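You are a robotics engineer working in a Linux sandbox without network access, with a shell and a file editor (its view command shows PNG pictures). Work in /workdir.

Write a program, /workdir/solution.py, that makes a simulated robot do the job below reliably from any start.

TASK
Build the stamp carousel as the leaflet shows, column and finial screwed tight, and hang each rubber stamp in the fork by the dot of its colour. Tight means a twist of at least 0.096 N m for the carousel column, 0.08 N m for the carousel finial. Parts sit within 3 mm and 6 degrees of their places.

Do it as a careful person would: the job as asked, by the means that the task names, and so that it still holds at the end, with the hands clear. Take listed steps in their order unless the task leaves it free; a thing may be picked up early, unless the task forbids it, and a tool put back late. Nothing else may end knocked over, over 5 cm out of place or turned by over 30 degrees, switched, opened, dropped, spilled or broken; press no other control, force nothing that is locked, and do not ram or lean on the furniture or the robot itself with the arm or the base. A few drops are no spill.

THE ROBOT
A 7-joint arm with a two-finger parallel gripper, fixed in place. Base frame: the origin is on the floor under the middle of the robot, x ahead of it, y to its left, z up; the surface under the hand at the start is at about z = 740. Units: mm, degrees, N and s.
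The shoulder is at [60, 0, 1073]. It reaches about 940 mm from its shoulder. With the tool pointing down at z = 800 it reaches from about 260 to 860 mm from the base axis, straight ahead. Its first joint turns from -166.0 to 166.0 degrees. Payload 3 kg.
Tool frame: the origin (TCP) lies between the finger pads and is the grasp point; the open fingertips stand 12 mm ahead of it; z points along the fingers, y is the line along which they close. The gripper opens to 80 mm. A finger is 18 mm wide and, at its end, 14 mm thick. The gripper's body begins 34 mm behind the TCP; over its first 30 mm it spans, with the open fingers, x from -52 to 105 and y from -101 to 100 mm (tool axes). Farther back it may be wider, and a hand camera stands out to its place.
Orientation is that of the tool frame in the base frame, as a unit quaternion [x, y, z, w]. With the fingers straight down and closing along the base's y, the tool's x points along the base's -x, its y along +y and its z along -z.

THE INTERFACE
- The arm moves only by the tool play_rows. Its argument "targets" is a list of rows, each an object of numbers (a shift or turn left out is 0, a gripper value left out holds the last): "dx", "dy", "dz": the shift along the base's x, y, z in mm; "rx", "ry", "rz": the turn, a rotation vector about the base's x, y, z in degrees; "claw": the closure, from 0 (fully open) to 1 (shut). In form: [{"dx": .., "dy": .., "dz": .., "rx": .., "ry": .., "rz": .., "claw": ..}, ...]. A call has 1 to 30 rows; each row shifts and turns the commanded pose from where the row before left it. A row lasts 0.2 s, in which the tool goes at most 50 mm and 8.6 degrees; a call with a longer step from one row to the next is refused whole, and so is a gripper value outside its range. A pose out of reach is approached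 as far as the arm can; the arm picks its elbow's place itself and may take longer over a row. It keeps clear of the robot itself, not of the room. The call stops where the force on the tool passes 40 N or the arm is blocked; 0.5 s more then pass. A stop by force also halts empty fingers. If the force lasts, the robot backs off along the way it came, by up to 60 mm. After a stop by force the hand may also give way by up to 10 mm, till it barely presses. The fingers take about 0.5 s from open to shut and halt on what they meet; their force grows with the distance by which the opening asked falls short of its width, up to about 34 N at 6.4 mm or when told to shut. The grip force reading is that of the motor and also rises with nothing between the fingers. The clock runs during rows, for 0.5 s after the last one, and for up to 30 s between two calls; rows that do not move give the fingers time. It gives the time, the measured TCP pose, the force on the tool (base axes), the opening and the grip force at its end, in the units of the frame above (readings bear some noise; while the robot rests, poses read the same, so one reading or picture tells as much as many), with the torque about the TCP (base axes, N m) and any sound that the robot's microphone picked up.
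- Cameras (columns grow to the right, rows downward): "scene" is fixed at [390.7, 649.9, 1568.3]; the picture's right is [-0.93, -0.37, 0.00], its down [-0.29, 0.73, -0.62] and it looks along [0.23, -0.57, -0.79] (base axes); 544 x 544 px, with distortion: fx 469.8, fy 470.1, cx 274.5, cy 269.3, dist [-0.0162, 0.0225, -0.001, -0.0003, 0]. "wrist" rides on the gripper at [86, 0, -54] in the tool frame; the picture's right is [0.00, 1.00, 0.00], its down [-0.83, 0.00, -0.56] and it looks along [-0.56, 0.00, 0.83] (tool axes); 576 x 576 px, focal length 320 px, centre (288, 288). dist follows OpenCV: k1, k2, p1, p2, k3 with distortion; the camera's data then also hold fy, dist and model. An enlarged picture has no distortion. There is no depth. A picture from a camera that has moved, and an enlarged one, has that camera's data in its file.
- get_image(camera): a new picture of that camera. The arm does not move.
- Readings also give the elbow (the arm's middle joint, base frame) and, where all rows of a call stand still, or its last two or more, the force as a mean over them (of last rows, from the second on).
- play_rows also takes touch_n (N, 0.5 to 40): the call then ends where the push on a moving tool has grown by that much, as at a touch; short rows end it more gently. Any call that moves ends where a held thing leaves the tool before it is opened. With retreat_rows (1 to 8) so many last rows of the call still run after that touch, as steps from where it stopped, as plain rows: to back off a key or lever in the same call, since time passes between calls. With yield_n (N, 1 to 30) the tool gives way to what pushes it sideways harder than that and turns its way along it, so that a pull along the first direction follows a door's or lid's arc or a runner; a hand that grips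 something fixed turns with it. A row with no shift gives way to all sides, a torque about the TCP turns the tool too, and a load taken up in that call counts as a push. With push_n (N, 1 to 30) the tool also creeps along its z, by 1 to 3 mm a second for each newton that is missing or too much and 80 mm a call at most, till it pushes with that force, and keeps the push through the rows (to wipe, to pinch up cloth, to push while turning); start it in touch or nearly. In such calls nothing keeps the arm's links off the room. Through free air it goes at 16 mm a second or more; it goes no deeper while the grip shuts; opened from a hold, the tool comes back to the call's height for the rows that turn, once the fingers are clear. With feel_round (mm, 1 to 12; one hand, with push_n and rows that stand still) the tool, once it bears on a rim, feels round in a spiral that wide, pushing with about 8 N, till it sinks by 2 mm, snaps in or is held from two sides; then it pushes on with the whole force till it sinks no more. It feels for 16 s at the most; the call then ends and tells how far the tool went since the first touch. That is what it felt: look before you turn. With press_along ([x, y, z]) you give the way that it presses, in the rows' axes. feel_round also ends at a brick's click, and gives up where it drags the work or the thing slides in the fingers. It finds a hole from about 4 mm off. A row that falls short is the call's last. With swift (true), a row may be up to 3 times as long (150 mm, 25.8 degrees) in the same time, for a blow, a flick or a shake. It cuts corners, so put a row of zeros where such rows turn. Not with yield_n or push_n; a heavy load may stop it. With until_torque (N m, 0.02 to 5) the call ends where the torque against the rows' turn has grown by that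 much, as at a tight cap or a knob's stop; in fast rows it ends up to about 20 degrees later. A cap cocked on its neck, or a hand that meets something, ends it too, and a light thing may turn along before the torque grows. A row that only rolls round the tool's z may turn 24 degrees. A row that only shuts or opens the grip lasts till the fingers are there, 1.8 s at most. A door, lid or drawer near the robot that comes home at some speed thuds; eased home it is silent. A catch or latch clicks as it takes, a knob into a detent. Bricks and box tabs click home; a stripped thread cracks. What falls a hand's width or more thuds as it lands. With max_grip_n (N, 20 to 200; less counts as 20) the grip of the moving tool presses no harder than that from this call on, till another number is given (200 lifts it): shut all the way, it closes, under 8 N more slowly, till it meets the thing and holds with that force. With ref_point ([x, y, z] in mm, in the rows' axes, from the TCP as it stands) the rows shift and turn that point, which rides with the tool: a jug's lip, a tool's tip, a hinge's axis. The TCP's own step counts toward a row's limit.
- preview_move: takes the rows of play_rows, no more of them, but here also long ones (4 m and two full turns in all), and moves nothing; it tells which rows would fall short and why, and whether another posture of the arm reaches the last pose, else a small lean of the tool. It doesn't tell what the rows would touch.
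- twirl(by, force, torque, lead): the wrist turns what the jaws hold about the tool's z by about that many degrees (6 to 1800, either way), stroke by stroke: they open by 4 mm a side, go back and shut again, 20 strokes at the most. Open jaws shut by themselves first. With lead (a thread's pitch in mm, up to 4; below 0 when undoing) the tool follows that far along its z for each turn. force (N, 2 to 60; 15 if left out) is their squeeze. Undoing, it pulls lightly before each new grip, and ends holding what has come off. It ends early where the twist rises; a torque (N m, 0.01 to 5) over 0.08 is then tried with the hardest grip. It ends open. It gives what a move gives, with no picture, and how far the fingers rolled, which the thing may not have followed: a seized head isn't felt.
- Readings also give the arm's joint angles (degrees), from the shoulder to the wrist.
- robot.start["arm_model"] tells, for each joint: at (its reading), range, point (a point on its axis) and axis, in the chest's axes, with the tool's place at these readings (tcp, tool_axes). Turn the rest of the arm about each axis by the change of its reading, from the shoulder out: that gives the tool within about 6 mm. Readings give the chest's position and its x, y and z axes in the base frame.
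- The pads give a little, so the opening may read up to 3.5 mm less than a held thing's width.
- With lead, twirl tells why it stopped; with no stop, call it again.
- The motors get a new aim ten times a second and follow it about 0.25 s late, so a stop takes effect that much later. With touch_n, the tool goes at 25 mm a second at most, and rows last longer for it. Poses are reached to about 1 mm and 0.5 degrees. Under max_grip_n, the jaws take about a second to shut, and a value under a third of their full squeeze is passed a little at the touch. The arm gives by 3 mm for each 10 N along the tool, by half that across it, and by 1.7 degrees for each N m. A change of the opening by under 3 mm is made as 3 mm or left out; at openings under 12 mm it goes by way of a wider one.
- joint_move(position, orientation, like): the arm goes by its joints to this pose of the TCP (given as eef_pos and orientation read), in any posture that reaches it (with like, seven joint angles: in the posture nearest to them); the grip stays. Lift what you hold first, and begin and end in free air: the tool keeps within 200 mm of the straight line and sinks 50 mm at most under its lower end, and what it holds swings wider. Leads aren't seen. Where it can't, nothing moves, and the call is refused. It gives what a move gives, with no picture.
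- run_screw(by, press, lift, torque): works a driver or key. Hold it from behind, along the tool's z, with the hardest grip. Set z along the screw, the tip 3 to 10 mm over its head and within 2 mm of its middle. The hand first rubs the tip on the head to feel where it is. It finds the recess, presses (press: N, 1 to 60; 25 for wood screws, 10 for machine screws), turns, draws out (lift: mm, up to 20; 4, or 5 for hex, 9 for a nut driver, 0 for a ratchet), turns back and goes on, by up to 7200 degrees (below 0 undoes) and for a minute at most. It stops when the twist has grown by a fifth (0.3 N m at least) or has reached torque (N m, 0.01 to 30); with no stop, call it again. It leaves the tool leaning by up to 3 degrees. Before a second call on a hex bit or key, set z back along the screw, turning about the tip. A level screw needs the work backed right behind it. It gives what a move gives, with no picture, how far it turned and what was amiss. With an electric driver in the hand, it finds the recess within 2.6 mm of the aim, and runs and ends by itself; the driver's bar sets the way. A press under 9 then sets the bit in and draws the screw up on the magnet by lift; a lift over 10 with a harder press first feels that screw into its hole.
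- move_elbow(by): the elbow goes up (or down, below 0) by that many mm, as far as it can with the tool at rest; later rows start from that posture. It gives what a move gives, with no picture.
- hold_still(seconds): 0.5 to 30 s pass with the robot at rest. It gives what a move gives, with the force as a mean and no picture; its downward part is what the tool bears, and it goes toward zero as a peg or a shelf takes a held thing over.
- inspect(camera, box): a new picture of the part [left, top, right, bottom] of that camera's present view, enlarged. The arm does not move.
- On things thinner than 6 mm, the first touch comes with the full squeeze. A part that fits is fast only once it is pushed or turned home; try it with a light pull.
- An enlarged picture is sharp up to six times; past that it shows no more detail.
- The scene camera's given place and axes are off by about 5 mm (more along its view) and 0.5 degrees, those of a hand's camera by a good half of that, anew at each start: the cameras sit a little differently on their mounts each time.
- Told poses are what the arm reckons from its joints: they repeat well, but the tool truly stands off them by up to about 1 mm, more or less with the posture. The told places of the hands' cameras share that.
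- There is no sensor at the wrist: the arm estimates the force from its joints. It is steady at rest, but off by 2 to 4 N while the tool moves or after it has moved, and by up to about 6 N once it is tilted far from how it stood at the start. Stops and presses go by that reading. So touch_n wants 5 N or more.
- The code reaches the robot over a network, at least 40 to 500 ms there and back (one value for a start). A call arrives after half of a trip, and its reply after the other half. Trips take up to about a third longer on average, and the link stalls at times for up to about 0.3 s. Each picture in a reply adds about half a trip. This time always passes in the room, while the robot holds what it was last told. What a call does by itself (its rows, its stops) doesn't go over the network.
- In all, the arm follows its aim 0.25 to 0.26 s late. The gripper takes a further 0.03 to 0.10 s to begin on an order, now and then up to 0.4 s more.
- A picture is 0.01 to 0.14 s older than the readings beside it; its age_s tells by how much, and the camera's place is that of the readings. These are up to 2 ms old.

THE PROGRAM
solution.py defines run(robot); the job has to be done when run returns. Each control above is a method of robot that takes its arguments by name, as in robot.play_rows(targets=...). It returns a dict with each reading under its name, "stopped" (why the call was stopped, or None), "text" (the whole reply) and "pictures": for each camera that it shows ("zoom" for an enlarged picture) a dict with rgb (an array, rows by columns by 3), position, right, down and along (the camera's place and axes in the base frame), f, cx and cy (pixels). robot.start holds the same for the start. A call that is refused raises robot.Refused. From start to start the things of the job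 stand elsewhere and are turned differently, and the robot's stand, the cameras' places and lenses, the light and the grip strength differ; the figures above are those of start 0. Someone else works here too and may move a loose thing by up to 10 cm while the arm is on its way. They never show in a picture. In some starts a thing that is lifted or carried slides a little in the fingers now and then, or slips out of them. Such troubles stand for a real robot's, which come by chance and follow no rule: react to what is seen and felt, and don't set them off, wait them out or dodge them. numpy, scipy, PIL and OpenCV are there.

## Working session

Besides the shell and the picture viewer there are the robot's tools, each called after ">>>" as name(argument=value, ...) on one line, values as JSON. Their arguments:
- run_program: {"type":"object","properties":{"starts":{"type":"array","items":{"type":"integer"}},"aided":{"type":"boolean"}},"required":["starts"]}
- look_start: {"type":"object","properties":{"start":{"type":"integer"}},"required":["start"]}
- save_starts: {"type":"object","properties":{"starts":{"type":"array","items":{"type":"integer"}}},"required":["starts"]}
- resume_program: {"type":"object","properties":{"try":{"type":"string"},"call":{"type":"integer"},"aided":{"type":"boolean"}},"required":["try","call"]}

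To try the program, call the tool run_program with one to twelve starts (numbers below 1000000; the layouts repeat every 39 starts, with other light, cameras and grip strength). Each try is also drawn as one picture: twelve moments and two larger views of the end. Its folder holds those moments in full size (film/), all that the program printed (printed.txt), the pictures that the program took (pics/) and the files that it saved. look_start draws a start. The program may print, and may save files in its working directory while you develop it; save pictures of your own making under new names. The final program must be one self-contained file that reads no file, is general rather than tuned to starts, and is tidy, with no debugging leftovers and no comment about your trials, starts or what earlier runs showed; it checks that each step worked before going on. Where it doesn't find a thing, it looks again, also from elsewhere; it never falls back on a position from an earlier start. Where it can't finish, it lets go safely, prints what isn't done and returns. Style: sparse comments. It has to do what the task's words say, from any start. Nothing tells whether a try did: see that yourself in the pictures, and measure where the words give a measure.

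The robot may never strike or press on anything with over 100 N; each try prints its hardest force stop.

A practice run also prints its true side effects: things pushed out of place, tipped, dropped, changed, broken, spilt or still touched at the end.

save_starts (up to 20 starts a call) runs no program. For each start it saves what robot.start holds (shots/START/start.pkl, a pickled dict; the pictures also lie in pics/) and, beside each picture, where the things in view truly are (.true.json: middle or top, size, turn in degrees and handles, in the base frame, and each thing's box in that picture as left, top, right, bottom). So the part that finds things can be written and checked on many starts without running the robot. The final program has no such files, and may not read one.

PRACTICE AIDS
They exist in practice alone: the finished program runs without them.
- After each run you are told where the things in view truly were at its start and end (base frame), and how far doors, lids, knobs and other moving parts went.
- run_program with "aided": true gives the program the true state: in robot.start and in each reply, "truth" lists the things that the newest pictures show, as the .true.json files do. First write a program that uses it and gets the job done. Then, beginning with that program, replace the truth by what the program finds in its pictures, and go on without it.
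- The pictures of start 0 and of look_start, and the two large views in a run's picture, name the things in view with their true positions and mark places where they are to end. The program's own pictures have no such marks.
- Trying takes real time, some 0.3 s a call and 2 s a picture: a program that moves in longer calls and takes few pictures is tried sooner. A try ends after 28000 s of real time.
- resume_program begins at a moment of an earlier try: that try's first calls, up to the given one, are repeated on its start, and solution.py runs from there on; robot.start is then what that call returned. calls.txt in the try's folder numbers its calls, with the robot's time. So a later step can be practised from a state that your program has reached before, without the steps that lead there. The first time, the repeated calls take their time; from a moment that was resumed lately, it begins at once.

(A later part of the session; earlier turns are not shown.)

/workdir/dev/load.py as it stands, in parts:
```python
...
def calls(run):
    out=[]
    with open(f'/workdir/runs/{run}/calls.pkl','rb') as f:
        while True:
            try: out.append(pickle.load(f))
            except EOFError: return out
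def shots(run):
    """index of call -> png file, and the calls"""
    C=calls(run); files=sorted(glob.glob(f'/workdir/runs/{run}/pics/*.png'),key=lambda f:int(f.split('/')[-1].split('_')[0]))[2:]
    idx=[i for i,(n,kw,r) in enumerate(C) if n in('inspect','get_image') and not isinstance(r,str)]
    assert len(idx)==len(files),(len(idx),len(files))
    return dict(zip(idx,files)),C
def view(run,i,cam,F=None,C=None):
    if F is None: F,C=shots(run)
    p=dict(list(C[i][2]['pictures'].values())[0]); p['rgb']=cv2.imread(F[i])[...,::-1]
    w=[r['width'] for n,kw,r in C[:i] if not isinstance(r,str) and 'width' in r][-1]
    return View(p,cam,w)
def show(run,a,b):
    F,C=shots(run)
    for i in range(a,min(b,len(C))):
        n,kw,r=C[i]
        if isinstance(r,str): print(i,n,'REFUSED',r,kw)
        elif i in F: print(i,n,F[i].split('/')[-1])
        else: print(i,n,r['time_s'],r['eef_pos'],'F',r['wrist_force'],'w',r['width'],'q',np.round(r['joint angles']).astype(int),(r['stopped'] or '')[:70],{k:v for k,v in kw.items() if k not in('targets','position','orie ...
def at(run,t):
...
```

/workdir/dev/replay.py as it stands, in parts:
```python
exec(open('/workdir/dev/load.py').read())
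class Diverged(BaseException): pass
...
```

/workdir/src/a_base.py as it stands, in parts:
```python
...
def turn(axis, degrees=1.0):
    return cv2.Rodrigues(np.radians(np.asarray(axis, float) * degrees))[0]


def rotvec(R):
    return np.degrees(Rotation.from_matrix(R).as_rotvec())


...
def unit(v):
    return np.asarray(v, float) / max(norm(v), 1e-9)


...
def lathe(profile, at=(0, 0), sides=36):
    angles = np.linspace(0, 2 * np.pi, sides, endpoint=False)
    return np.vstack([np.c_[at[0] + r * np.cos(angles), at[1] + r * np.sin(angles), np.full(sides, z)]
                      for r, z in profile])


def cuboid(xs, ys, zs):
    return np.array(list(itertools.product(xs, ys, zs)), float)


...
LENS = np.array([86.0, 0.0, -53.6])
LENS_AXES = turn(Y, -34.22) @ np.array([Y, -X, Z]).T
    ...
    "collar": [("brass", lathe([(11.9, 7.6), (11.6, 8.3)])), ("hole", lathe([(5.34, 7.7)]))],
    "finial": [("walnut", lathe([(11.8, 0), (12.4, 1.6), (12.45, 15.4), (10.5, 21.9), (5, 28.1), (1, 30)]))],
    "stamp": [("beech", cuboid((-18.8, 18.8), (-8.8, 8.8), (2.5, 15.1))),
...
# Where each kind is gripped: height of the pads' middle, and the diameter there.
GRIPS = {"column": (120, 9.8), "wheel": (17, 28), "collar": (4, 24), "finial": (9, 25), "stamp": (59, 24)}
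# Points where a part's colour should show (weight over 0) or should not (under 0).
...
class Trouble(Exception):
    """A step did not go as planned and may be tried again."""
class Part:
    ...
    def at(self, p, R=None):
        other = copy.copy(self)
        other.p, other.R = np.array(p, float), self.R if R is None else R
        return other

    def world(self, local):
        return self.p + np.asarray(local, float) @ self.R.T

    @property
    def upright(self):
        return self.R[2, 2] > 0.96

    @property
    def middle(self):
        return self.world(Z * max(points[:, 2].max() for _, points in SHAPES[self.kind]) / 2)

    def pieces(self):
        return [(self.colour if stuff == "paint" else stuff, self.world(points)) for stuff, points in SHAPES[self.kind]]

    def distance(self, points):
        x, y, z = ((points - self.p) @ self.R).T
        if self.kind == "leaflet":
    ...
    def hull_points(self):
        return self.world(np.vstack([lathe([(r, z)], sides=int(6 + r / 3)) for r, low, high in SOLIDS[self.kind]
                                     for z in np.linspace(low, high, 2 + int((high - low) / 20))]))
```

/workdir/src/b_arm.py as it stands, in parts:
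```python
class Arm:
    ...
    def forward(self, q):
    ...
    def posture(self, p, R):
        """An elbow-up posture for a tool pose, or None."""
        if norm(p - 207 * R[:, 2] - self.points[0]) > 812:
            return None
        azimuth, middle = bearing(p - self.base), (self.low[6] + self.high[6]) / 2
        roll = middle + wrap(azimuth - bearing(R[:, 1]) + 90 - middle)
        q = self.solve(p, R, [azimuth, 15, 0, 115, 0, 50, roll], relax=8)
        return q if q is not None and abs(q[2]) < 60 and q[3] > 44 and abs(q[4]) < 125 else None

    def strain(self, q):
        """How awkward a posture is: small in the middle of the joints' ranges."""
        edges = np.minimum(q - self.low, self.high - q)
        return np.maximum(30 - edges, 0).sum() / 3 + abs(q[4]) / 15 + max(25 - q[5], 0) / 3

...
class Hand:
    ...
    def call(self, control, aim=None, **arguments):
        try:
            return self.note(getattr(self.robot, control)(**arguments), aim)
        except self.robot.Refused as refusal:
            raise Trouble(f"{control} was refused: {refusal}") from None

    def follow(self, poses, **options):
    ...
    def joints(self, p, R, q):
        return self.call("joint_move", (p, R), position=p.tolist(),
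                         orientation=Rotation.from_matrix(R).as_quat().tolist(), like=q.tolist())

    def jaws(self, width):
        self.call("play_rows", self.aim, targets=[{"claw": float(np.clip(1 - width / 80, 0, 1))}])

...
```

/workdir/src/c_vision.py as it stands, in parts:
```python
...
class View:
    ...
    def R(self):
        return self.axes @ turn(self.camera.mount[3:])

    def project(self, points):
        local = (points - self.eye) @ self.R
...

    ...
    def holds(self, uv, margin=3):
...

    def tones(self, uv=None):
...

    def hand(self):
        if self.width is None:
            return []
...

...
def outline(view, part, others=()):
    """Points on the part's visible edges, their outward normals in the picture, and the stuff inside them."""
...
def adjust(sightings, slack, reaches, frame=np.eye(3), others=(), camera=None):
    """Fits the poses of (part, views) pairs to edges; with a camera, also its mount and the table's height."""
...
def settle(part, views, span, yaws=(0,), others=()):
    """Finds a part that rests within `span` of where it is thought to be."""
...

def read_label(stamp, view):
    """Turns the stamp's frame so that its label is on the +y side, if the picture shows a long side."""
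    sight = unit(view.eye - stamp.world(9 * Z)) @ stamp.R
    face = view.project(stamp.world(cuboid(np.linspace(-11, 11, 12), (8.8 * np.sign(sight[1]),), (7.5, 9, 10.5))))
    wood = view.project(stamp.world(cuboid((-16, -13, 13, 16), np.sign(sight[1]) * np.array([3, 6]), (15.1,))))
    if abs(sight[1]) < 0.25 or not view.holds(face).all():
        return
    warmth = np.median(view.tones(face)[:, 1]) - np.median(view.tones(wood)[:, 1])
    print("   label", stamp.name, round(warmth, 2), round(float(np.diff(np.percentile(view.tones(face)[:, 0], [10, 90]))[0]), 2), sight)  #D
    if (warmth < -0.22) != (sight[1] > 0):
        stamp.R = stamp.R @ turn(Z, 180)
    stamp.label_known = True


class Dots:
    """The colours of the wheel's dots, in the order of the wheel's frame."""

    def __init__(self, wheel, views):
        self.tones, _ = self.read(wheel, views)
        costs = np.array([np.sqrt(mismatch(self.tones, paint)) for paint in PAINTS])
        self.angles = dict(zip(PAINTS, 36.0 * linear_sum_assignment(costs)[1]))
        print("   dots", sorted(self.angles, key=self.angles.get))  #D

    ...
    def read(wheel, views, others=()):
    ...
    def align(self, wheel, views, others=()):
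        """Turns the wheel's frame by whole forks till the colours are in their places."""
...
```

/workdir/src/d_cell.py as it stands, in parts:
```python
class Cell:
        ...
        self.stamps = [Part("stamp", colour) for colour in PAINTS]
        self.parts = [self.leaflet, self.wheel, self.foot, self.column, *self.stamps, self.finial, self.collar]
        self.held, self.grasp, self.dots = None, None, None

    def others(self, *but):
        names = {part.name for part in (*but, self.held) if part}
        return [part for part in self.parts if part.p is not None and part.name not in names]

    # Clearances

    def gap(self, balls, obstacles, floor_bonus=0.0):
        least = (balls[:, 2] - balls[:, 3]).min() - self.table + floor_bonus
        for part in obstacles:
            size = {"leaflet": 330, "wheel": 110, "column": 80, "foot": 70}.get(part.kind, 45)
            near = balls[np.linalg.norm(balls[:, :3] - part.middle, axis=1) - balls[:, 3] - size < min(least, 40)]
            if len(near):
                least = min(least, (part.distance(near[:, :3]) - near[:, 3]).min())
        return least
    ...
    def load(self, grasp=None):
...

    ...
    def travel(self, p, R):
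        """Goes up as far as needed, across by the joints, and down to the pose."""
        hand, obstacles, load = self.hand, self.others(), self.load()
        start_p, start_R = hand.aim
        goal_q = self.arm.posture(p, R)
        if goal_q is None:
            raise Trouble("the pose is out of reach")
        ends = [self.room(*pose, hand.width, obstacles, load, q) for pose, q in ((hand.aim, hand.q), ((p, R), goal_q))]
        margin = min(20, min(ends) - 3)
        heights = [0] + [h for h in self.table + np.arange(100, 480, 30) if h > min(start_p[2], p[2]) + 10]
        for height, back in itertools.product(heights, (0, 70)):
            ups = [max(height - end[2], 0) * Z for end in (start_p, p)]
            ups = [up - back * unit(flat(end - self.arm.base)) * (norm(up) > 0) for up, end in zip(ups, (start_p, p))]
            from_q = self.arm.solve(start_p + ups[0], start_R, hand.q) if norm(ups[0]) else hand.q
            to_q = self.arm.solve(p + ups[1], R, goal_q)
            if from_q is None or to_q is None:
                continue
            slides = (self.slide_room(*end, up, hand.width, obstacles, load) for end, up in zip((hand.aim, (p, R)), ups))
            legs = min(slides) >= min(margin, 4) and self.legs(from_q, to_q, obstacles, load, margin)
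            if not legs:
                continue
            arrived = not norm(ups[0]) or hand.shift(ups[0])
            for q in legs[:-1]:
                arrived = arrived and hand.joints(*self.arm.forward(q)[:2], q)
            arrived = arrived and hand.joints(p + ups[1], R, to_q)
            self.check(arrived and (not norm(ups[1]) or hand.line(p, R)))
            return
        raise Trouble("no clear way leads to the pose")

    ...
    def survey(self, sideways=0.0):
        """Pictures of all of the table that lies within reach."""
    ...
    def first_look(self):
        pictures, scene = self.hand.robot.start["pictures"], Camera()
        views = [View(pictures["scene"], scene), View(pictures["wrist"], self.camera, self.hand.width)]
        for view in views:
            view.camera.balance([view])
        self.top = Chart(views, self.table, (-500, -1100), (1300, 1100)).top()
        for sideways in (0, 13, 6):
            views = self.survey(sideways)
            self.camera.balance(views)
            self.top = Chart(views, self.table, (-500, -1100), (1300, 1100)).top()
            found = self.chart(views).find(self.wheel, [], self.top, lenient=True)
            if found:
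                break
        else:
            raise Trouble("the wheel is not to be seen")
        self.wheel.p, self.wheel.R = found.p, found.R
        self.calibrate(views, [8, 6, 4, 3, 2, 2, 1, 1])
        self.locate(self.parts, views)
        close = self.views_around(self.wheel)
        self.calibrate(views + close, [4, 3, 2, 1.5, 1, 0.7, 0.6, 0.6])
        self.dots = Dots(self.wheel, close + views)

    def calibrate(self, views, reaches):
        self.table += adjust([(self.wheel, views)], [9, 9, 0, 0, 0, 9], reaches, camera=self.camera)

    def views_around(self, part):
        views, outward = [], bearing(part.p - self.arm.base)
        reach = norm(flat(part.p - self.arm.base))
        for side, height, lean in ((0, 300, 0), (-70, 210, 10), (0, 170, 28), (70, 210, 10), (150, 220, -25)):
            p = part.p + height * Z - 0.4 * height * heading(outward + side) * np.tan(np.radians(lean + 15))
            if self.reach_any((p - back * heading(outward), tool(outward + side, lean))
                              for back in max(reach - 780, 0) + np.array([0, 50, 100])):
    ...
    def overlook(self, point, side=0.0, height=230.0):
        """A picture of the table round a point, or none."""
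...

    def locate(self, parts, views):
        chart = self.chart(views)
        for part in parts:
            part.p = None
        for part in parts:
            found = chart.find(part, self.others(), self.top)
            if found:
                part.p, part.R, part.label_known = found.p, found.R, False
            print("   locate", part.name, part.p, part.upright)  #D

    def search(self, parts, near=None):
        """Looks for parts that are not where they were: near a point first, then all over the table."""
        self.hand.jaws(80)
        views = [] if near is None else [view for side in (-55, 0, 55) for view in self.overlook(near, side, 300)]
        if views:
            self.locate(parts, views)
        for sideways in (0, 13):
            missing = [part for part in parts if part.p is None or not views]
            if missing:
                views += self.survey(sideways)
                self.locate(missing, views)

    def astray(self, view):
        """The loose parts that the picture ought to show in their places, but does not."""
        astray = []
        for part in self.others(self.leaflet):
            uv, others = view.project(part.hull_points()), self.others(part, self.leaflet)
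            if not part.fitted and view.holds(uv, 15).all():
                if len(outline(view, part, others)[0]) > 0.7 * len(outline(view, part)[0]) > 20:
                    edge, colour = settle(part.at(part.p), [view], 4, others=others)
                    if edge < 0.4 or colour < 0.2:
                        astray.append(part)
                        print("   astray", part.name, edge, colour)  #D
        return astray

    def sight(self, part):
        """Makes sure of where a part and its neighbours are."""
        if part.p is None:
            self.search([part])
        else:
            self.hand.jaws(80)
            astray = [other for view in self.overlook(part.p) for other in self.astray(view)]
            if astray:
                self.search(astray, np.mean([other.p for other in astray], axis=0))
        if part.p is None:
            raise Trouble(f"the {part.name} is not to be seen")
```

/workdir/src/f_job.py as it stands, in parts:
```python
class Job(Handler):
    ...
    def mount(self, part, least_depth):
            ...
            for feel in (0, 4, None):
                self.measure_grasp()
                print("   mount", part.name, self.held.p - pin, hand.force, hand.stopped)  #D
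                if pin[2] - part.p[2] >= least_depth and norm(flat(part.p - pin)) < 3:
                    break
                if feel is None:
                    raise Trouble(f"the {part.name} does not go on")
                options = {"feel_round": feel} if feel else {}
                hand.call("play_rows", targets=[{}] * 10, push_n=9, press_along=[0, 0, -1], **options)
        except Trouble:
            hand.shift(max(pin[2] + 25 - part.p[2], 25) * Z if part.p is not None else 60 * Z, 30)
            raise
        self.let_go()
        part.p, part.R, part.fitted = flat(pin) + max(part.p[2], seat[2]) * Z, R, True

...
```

```bash
cd /workdir && cat > /tmp/c.py <<'E'
exec(open('/workdir/dev/load.py').read())
C=calls('013_start0'); n=0
for i,(name,kw,r) in enumerate(C[:-1]):
    if name in('inspect','get_image') and 'eef_pos' in C[i-1][2]:
        p=list(r['pictures'].values())[0]
        ax=Rotation.from_matrix(np.array([p[k] for k in ("right","down","along")]).T).as_matrix()
        hR=ax@LENS_AXES.T; hp=np.array(p['position'])-hR@LENS
        a=C[i-1][2]; R=Rotation.from_quat(a['orientation']).as_matrix()
        nxt=C[i+1]
        still=nxt[0]=='play_rows' and all(set(t)<= {'claw'} for t in nxt[1]['targets'])
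        if still or 30<i<70: print(i,C[i-1][0],'cam-eef',hp-a['eef_pos'],rotvec(hR@R.T),'lens',(np.array(p['position'])-a['eef_pos'])@R,'next-eef',np.array(nxt[2]['eef_pos'])-a['eef_pos'] if still else ''); n+=1
        if n>32: break
print(repr(p['right'].tolist()))
E
python3 /tmp/c.py | cut -c1-200
```

```text
27 joint_move cam-eef [ 0.63 -0.26  0.05] [-0.07 -0.06 -0.14] lens [ 86.54   0.28 -53.47] next-eef [ 0.1 -0.3 -0.2]
32 joint_move cam-eef [ 0.44 -0.41  0.01] [-0.12 -0.01 -0.09] lens [ 85.99  -0.4  -53.75] next-eef 
34 joint_move cam-eef [ 0.65 -0.16 -0.19] [-0.15 -0.04 -0.04] lens [ 86.61   0.03 -53.49] next-eef [ 0.  -0.1 -0.1]
37 joint_move cam-eef [0.58 0.02 0.18] [-0.07 -0.15  0.03] lens [ 85.58  -0.   -53.65] next-eef [0.1 0.  0. ]
41 play_rows cam-eef [ 0.42 -0.1   0.09] [-0.09 -0.08 -0.03] lens [ 86.12  -0.28 -53.68] next-eef 
44 play_rows cam-eef [ 0.49  0.21 -0.03] [-0.08 -0.09  0.03] lens [ 85.84  -0.44 -53.77] next-eef [0.2 0.1 0.3]
48 play_rows cam-eef [0.39 0.14 0.09] [-0.12 -0.07 -0.06] lens [ 85.93  -0.34 -53.87] next-eef 
52 play_rows cam-eef [ 1.03  0.1  -0.26] [-0.06 -0.03 -0.  ] lens [ 86.9   -0.07 -54.16] next-eef 
54 play_rows cam-eef [ 1.03  0.31 -0.44] [-0.16 -0.02 -0.09] lens [ 87.04  -0.08 -54.02] next-eef 
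57 play_rows cam-eef [ 0.77 -0.   -0.48] [-0.05 -0.11 -0.03] lens [ 86.79   0.08 -53.94] next-eef [ 1.2 -1.5  0.1]
63 joint_move cam-eef [ 0.19 -0.09  0.34] [-0.12 -0.01 -0.02] lens [ 85.95   0.21 -53.77] next-eef 
65 joint_move cam-eef [ 0.24 -0.49  0.14] [-0.02 -0.05 -0.09] lens [ 86.27  -0.3  -53.73] next-eef 
67 joint_move cam-eef [ 0.6  -0.03  0.2 ] [-0.16 -0.06 -0.01] lens [ 86.53  -0.16 -53.92] next-eef [ 0.   0.  -0.1]
89 joint_move cam-eef [ 0.61 -0.02 -0.31] [-0.1  -0.01 -0.03] lens [ 86.59  -0.09 -53.32] next-eef [ 0.  -0.1  0. ]
92 joint_move cam-eef [ 0.19  0.03 -0.02] [-0.15 -0.11 -0.05] lens [ 85.89   0.25 -53.48] next-eef [0.  0.1 0.2]
98 play_rows cam-eef [ 0.26 -0.29 -0.22] [-0.09 -0.08 -0.02] lens [ 86.11  -0.22 -53.46] next-eef [-0.1  0.1  0.2]
118 joint_move cam-eef [ 0.97 -0.03  0.17] [-0.12 -0.07 -0.1 ] lens [ 86.89  -0.02 -53.89] next-eef [ 0.2 -0.2 -0.1]
125 joint_move cam-eef [ 0.39 -0.03 -0.4 ] [-0.07 -0.07 -0.14] lens [ 85.77  -0.07 -53.28] next-eef [0.  0.1 0. ]
132 joint_move cam-eef [ 0.54 -0.2   0.05] [-0.13 -0.03 -0.06] lens [ 86.51   0.12 -53.72] next-eef [-0.1  0.1 -0.1]
135 joint_move cam-eef [ 0.34 -0.29  0.25] [-0.16 -0.07  0.08] lens [ 85.85  -0.33 -53.9 ] next-eef [0.1 0.1 0.9]
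142 play_rows cam-eef [ 0.56 -0.3  -0.28] [-0.12 -0.02 -0.09] lens [ 86.4   -0.26 -53.5 ] next-eef [-0.1  0.   0.1]
154 play_rows cam-eef [ 0.58 -0.09 -0.34] [-0.04 -0.09 -0.02] lens [ 86.5    0.08 -53.4 ] next-eef [ -0.5   0.5 -12.4]
156 play_rows cam-eef [ 0.68 -0.04 -0.23] [-0.09 -0.09 -0.01] lens [ 86.6   -0.03 -53.5 ] next-eef [  1.    1.3 -25.9]
158 play_rows cam-eef [1.03 0.17 0.02] [-0.12 -0.11 -0.1 ] lens [ 86.93  -0.14 -53.78] next-eef [-0.4  0.  -0.2]
168 joint_move cam-eef [0.63 0.04 0.08] [-0.06 -0.01 -0.07] lens [ 86.61  -0.06 -53.71] next-eef [-0.1  0.  -0.2]
175 joint_move cam-eef [ 0.73 -0.26  0.02] [-0.12 -0.03 -0.07] lens [ 86.71   0.19 -53.69] next-eef [0.  0.1 0. ]
178 joint_move cam-eef [ 0.22 -0.17  0.17] [-0.07 -0.1  -0.05] lens [ 85.97  -0.06 -53.72] next-eef [ 0.  -0.1  0. ]
187 play_rows cam-eef [ 0.48  0.   -0.08] [-0.15 -0.07 -0.07] lens [ 86.44   0.04 -53.59] next-eef [-0.1 -0.1 -0.1]
199 play_rows cam-eef [-0.06 -0.1   0.02] [-0.05 -0.1  -0.02] lens [ 86.16   0.02 -53.49] next-eef [ 0.4  0.1 -0.1]
201 play_rows cam-eef [ 0.05 -0.21  0.03] [-0.08 -0.12 -0.13] lens [ 86.09   0.09 -53.48] next-eef [-0.8  2.5 -9.8]
203 play_rows cam-eef [0.28 0.04 0.05] [-0.15 -0.08 -0.07] lens [ 85.76   0.24 -53.58] next-eef [0. 0. 0.]
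213 joint_move cam-eef [ 0.67  0.16 -0.29] [-0.1  -0.09 -0.12] lens [ 86.56  -0.13 -53.47] next-eef [-0.1  0.1 -0.1]
220 joint_move cam-eef [ 0.97  0.21 -0.25] [-0.07 -0.08 -0.1 ] lens [ 86.87  -0.22 -53.48] next-eef [ 0.  -0.1 -0.1]
[-0.0975, -0.9952, 0.0051]
```

```bash
cd /workdir && cp -r src /tmp/src_old && python3 - <<'E'
import re
def sub(path, old, new, count=1):
    s=open(path).read()
    assert old in s, (path, old)
    open(path,'w').write(s.replace(old,new,count))

a='src/a_base.py'
sub(a,"lathe([(11.8, 0), (12.4, 1.6), (12.45, 15.4), (10.5, 21.9), (5, 28.1), (1, 30)])","lathe([(10.5, 0), (12.35, 1.6), (12.45, 15.4), (10.4, 21.9), (4.9, 28), (1, 29.9)])")
sub(a,'"wheel": (17, 28)','"wheel": (20, 28)')

b='src/b_arm.py'
sub(b,"q[3] > 44","q[3] > 37")
sub(b,"        return np.maximum(30 - edges, 0).sum() / 3","        return np.maximum(30 - edges, 0).sum() / 3")
sub(b,'''        return self.call("joint_move", (p, R), position=p.tolist(),
                         orientation=Rotation.from_matrix(R).as_quat().tolist(), like=q.tolist())
''','''        """Goes straight through joint space: in one move or, if that is refused, row by row."""
        try:
            return self.call("joint_move", (p, R), position=p.tolist(),
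                             orientation=Rotation.from_matrix(R).as_quat().tolist(), like=q.tolist())
        except Trouble:
            path = np.linspace(self.q, q, 3 + int(abs(q - self.q) @ [2, 2, 2, 2, 1, 1, 1] / 5))
            return self.follow([self.arm.forward(step)[:2] for step in path[1:-1]] + [(p, R)])
''')

c='src/c_vision.py'
s=open(c).read()
i,j=s.index('def read_label'),s.index('class Dots')
s=s[:i]+'''def read_label(stamp, view):
    """Turns the stamp's frame so that its label is on the +y side, if the picture shows a long side."""
    sight = unit(view.eye - stamp.world(9 * Z)) @ stamp.R
    face = view.project(stamp.world(cuboid(np.linspace(-11, 11, 12), (8.8 * np.sign(sight[1]),), (7.5, 9, 10.5))))
    wood = view.project(stamp.world(cuboid((-16, -13, 13, 16), np.sign(sight[1]) * np.array([3, 6]), (15.1,))))
    if abs(sight[1]) < 0.25 or not view.holds(face).all():
        return
    light, warmth, _ = view.tones(face).T
    paleness = np.median(view.tones(wood)[:, 1]) - np.median(warmth)
    pattern = np.percentile(light, 90) - np.percentile(light, 10)
    print("   label", stamp.name, round(paleness + pattern, 2), sight)  #D
    if (paleness + pattern > 0.42) != (sight[1] > 0):
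        stamp.R = stamp.R @ turn(Z, 180)
    stamp.label_known = True


'''+s[j:]
open(c,'w').write(s)

d='src/d_cell.py'
sub(d,'''        margin = min(20, min(ends) - 3)
''','''        if ends[1] < 1:
            raise Trouble("there is no room for the hand there")
        margin = min(20, min(ends) - 3)
''')
sub(d,'''        self.calibrate(views + close, [4, 3, 2, 1.5, 1, 0.7, 0.6, 0.6])
        self.dots = Dots(self.wheel, close + views)

    def calibrate(self, views, reaches):
        self.table += adjust([(self.wheel, views)], [9, 9, 0, 0, 0, 9], reaches, camera=self.camera)
''','''        self.calibrate(views + close, [4, 3, 2, 1.5, 1, 0.7, 0.6, 0.6])
        for part in self.others(self.wheel):
            settle(part, views, 5, others=self.others(part, self.leaflet))
        self.dots = Dots(self.wheel, close + views)

    def calibrate(self, views, reaches):
        """Finds from the wheel how the camera sits on the hand and how high the table is."""
        rise = adjust([(self.wheel, views)], [9, 9, 0, 0, 0, 9], reaches, camera=self.camera)
        self.table += rise
        for part in self.others(self.wheel):
            part.p = part.p + rise * Z
''')
sub(d,'''                part.p, part.R, part.label_known = found.p, found.R, False
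''','''                part.p, part.R, part.label_known = found.p, found.R, False
                if part is self.wheel and self.dots:
                    self.dots.align(part, views)
''')
s=open(d).read()
i=s.index('    def search(self')
s=s[:i]+'''    def search(self, parts, near=None):
        """Looks for parts that are not where they were: near a point first, then all over the table."""
        self.hand.jaws(80)
        for part in parts:
            part.p = None
        views = [] if near is None else [view for side in (-55, 0, 55) for view in self.overlook(near, side, 300)]
        for sideways in (None, 0, 13):
            if sideways is not None:
                views += self.survey(sideways)
            if views:
                self.locate([part for part in parts if part.p is None] + self.astray(views), views)
            if all(part.p is not None for part in parts):
                return

    def astray(self, views):
        """The loose parts that the pictures ought to show in their places, but do not."""
        astray = []
        for part in self.others(self.leaflet, *self.assembly):
            others = self.others(part, self.leaflet)
            showing = [view for view in views if view.holds(view.project(part.hull_points()), 15).all()
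                       and len(outline(view, part, others)[0]) > 0.7 * len(outline(view, part)[0]) > 20]
            if showing:
                edge, colour = settle(part.at(part.p), showing, 4, others=others)
                if edge < 0.4 or colour < 0.2:
                    astray.append(part)
                    print("   astray", part.name, edge, colour)  #D
        return astray

    def sight(self, part):
        """Makes sure of where a part and its neighbours are."""
        if part.p is None:
            self.search([part])
        else:
            self.hand.jaws(80)
            astray = self.astray(self.overlook(part.p))
            if astray:
                self.search(astray, np.mean([other.p for other in astray], axis=0))
        if part.p is None:
            raise Trouble(f"the {part.name} is not to be seen")
'''
open(d,'w').write(s)
sub(d,'''    # Clearances
''','''    @property
    def assembly(self):
        return [self.foot] + [part for part in self.parts if part.fitted]

    # Clearances
''')
E
grep -n "search(" src/*.py
```

```text
src/d_cell.py:205:    def search(self, parts, near=None):
src/d_cell.py:236:            self.search([part])
src/d_cell.py:241:                self.search(astray, np.mean([other.p for other in astray], axis=0))
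src/e_handle.py:122:            self.search([part], part.p)
src/f_job.py:49:                self.search([self.foot])
src/f_job.py:69:            self.search([self.foot], old)
```

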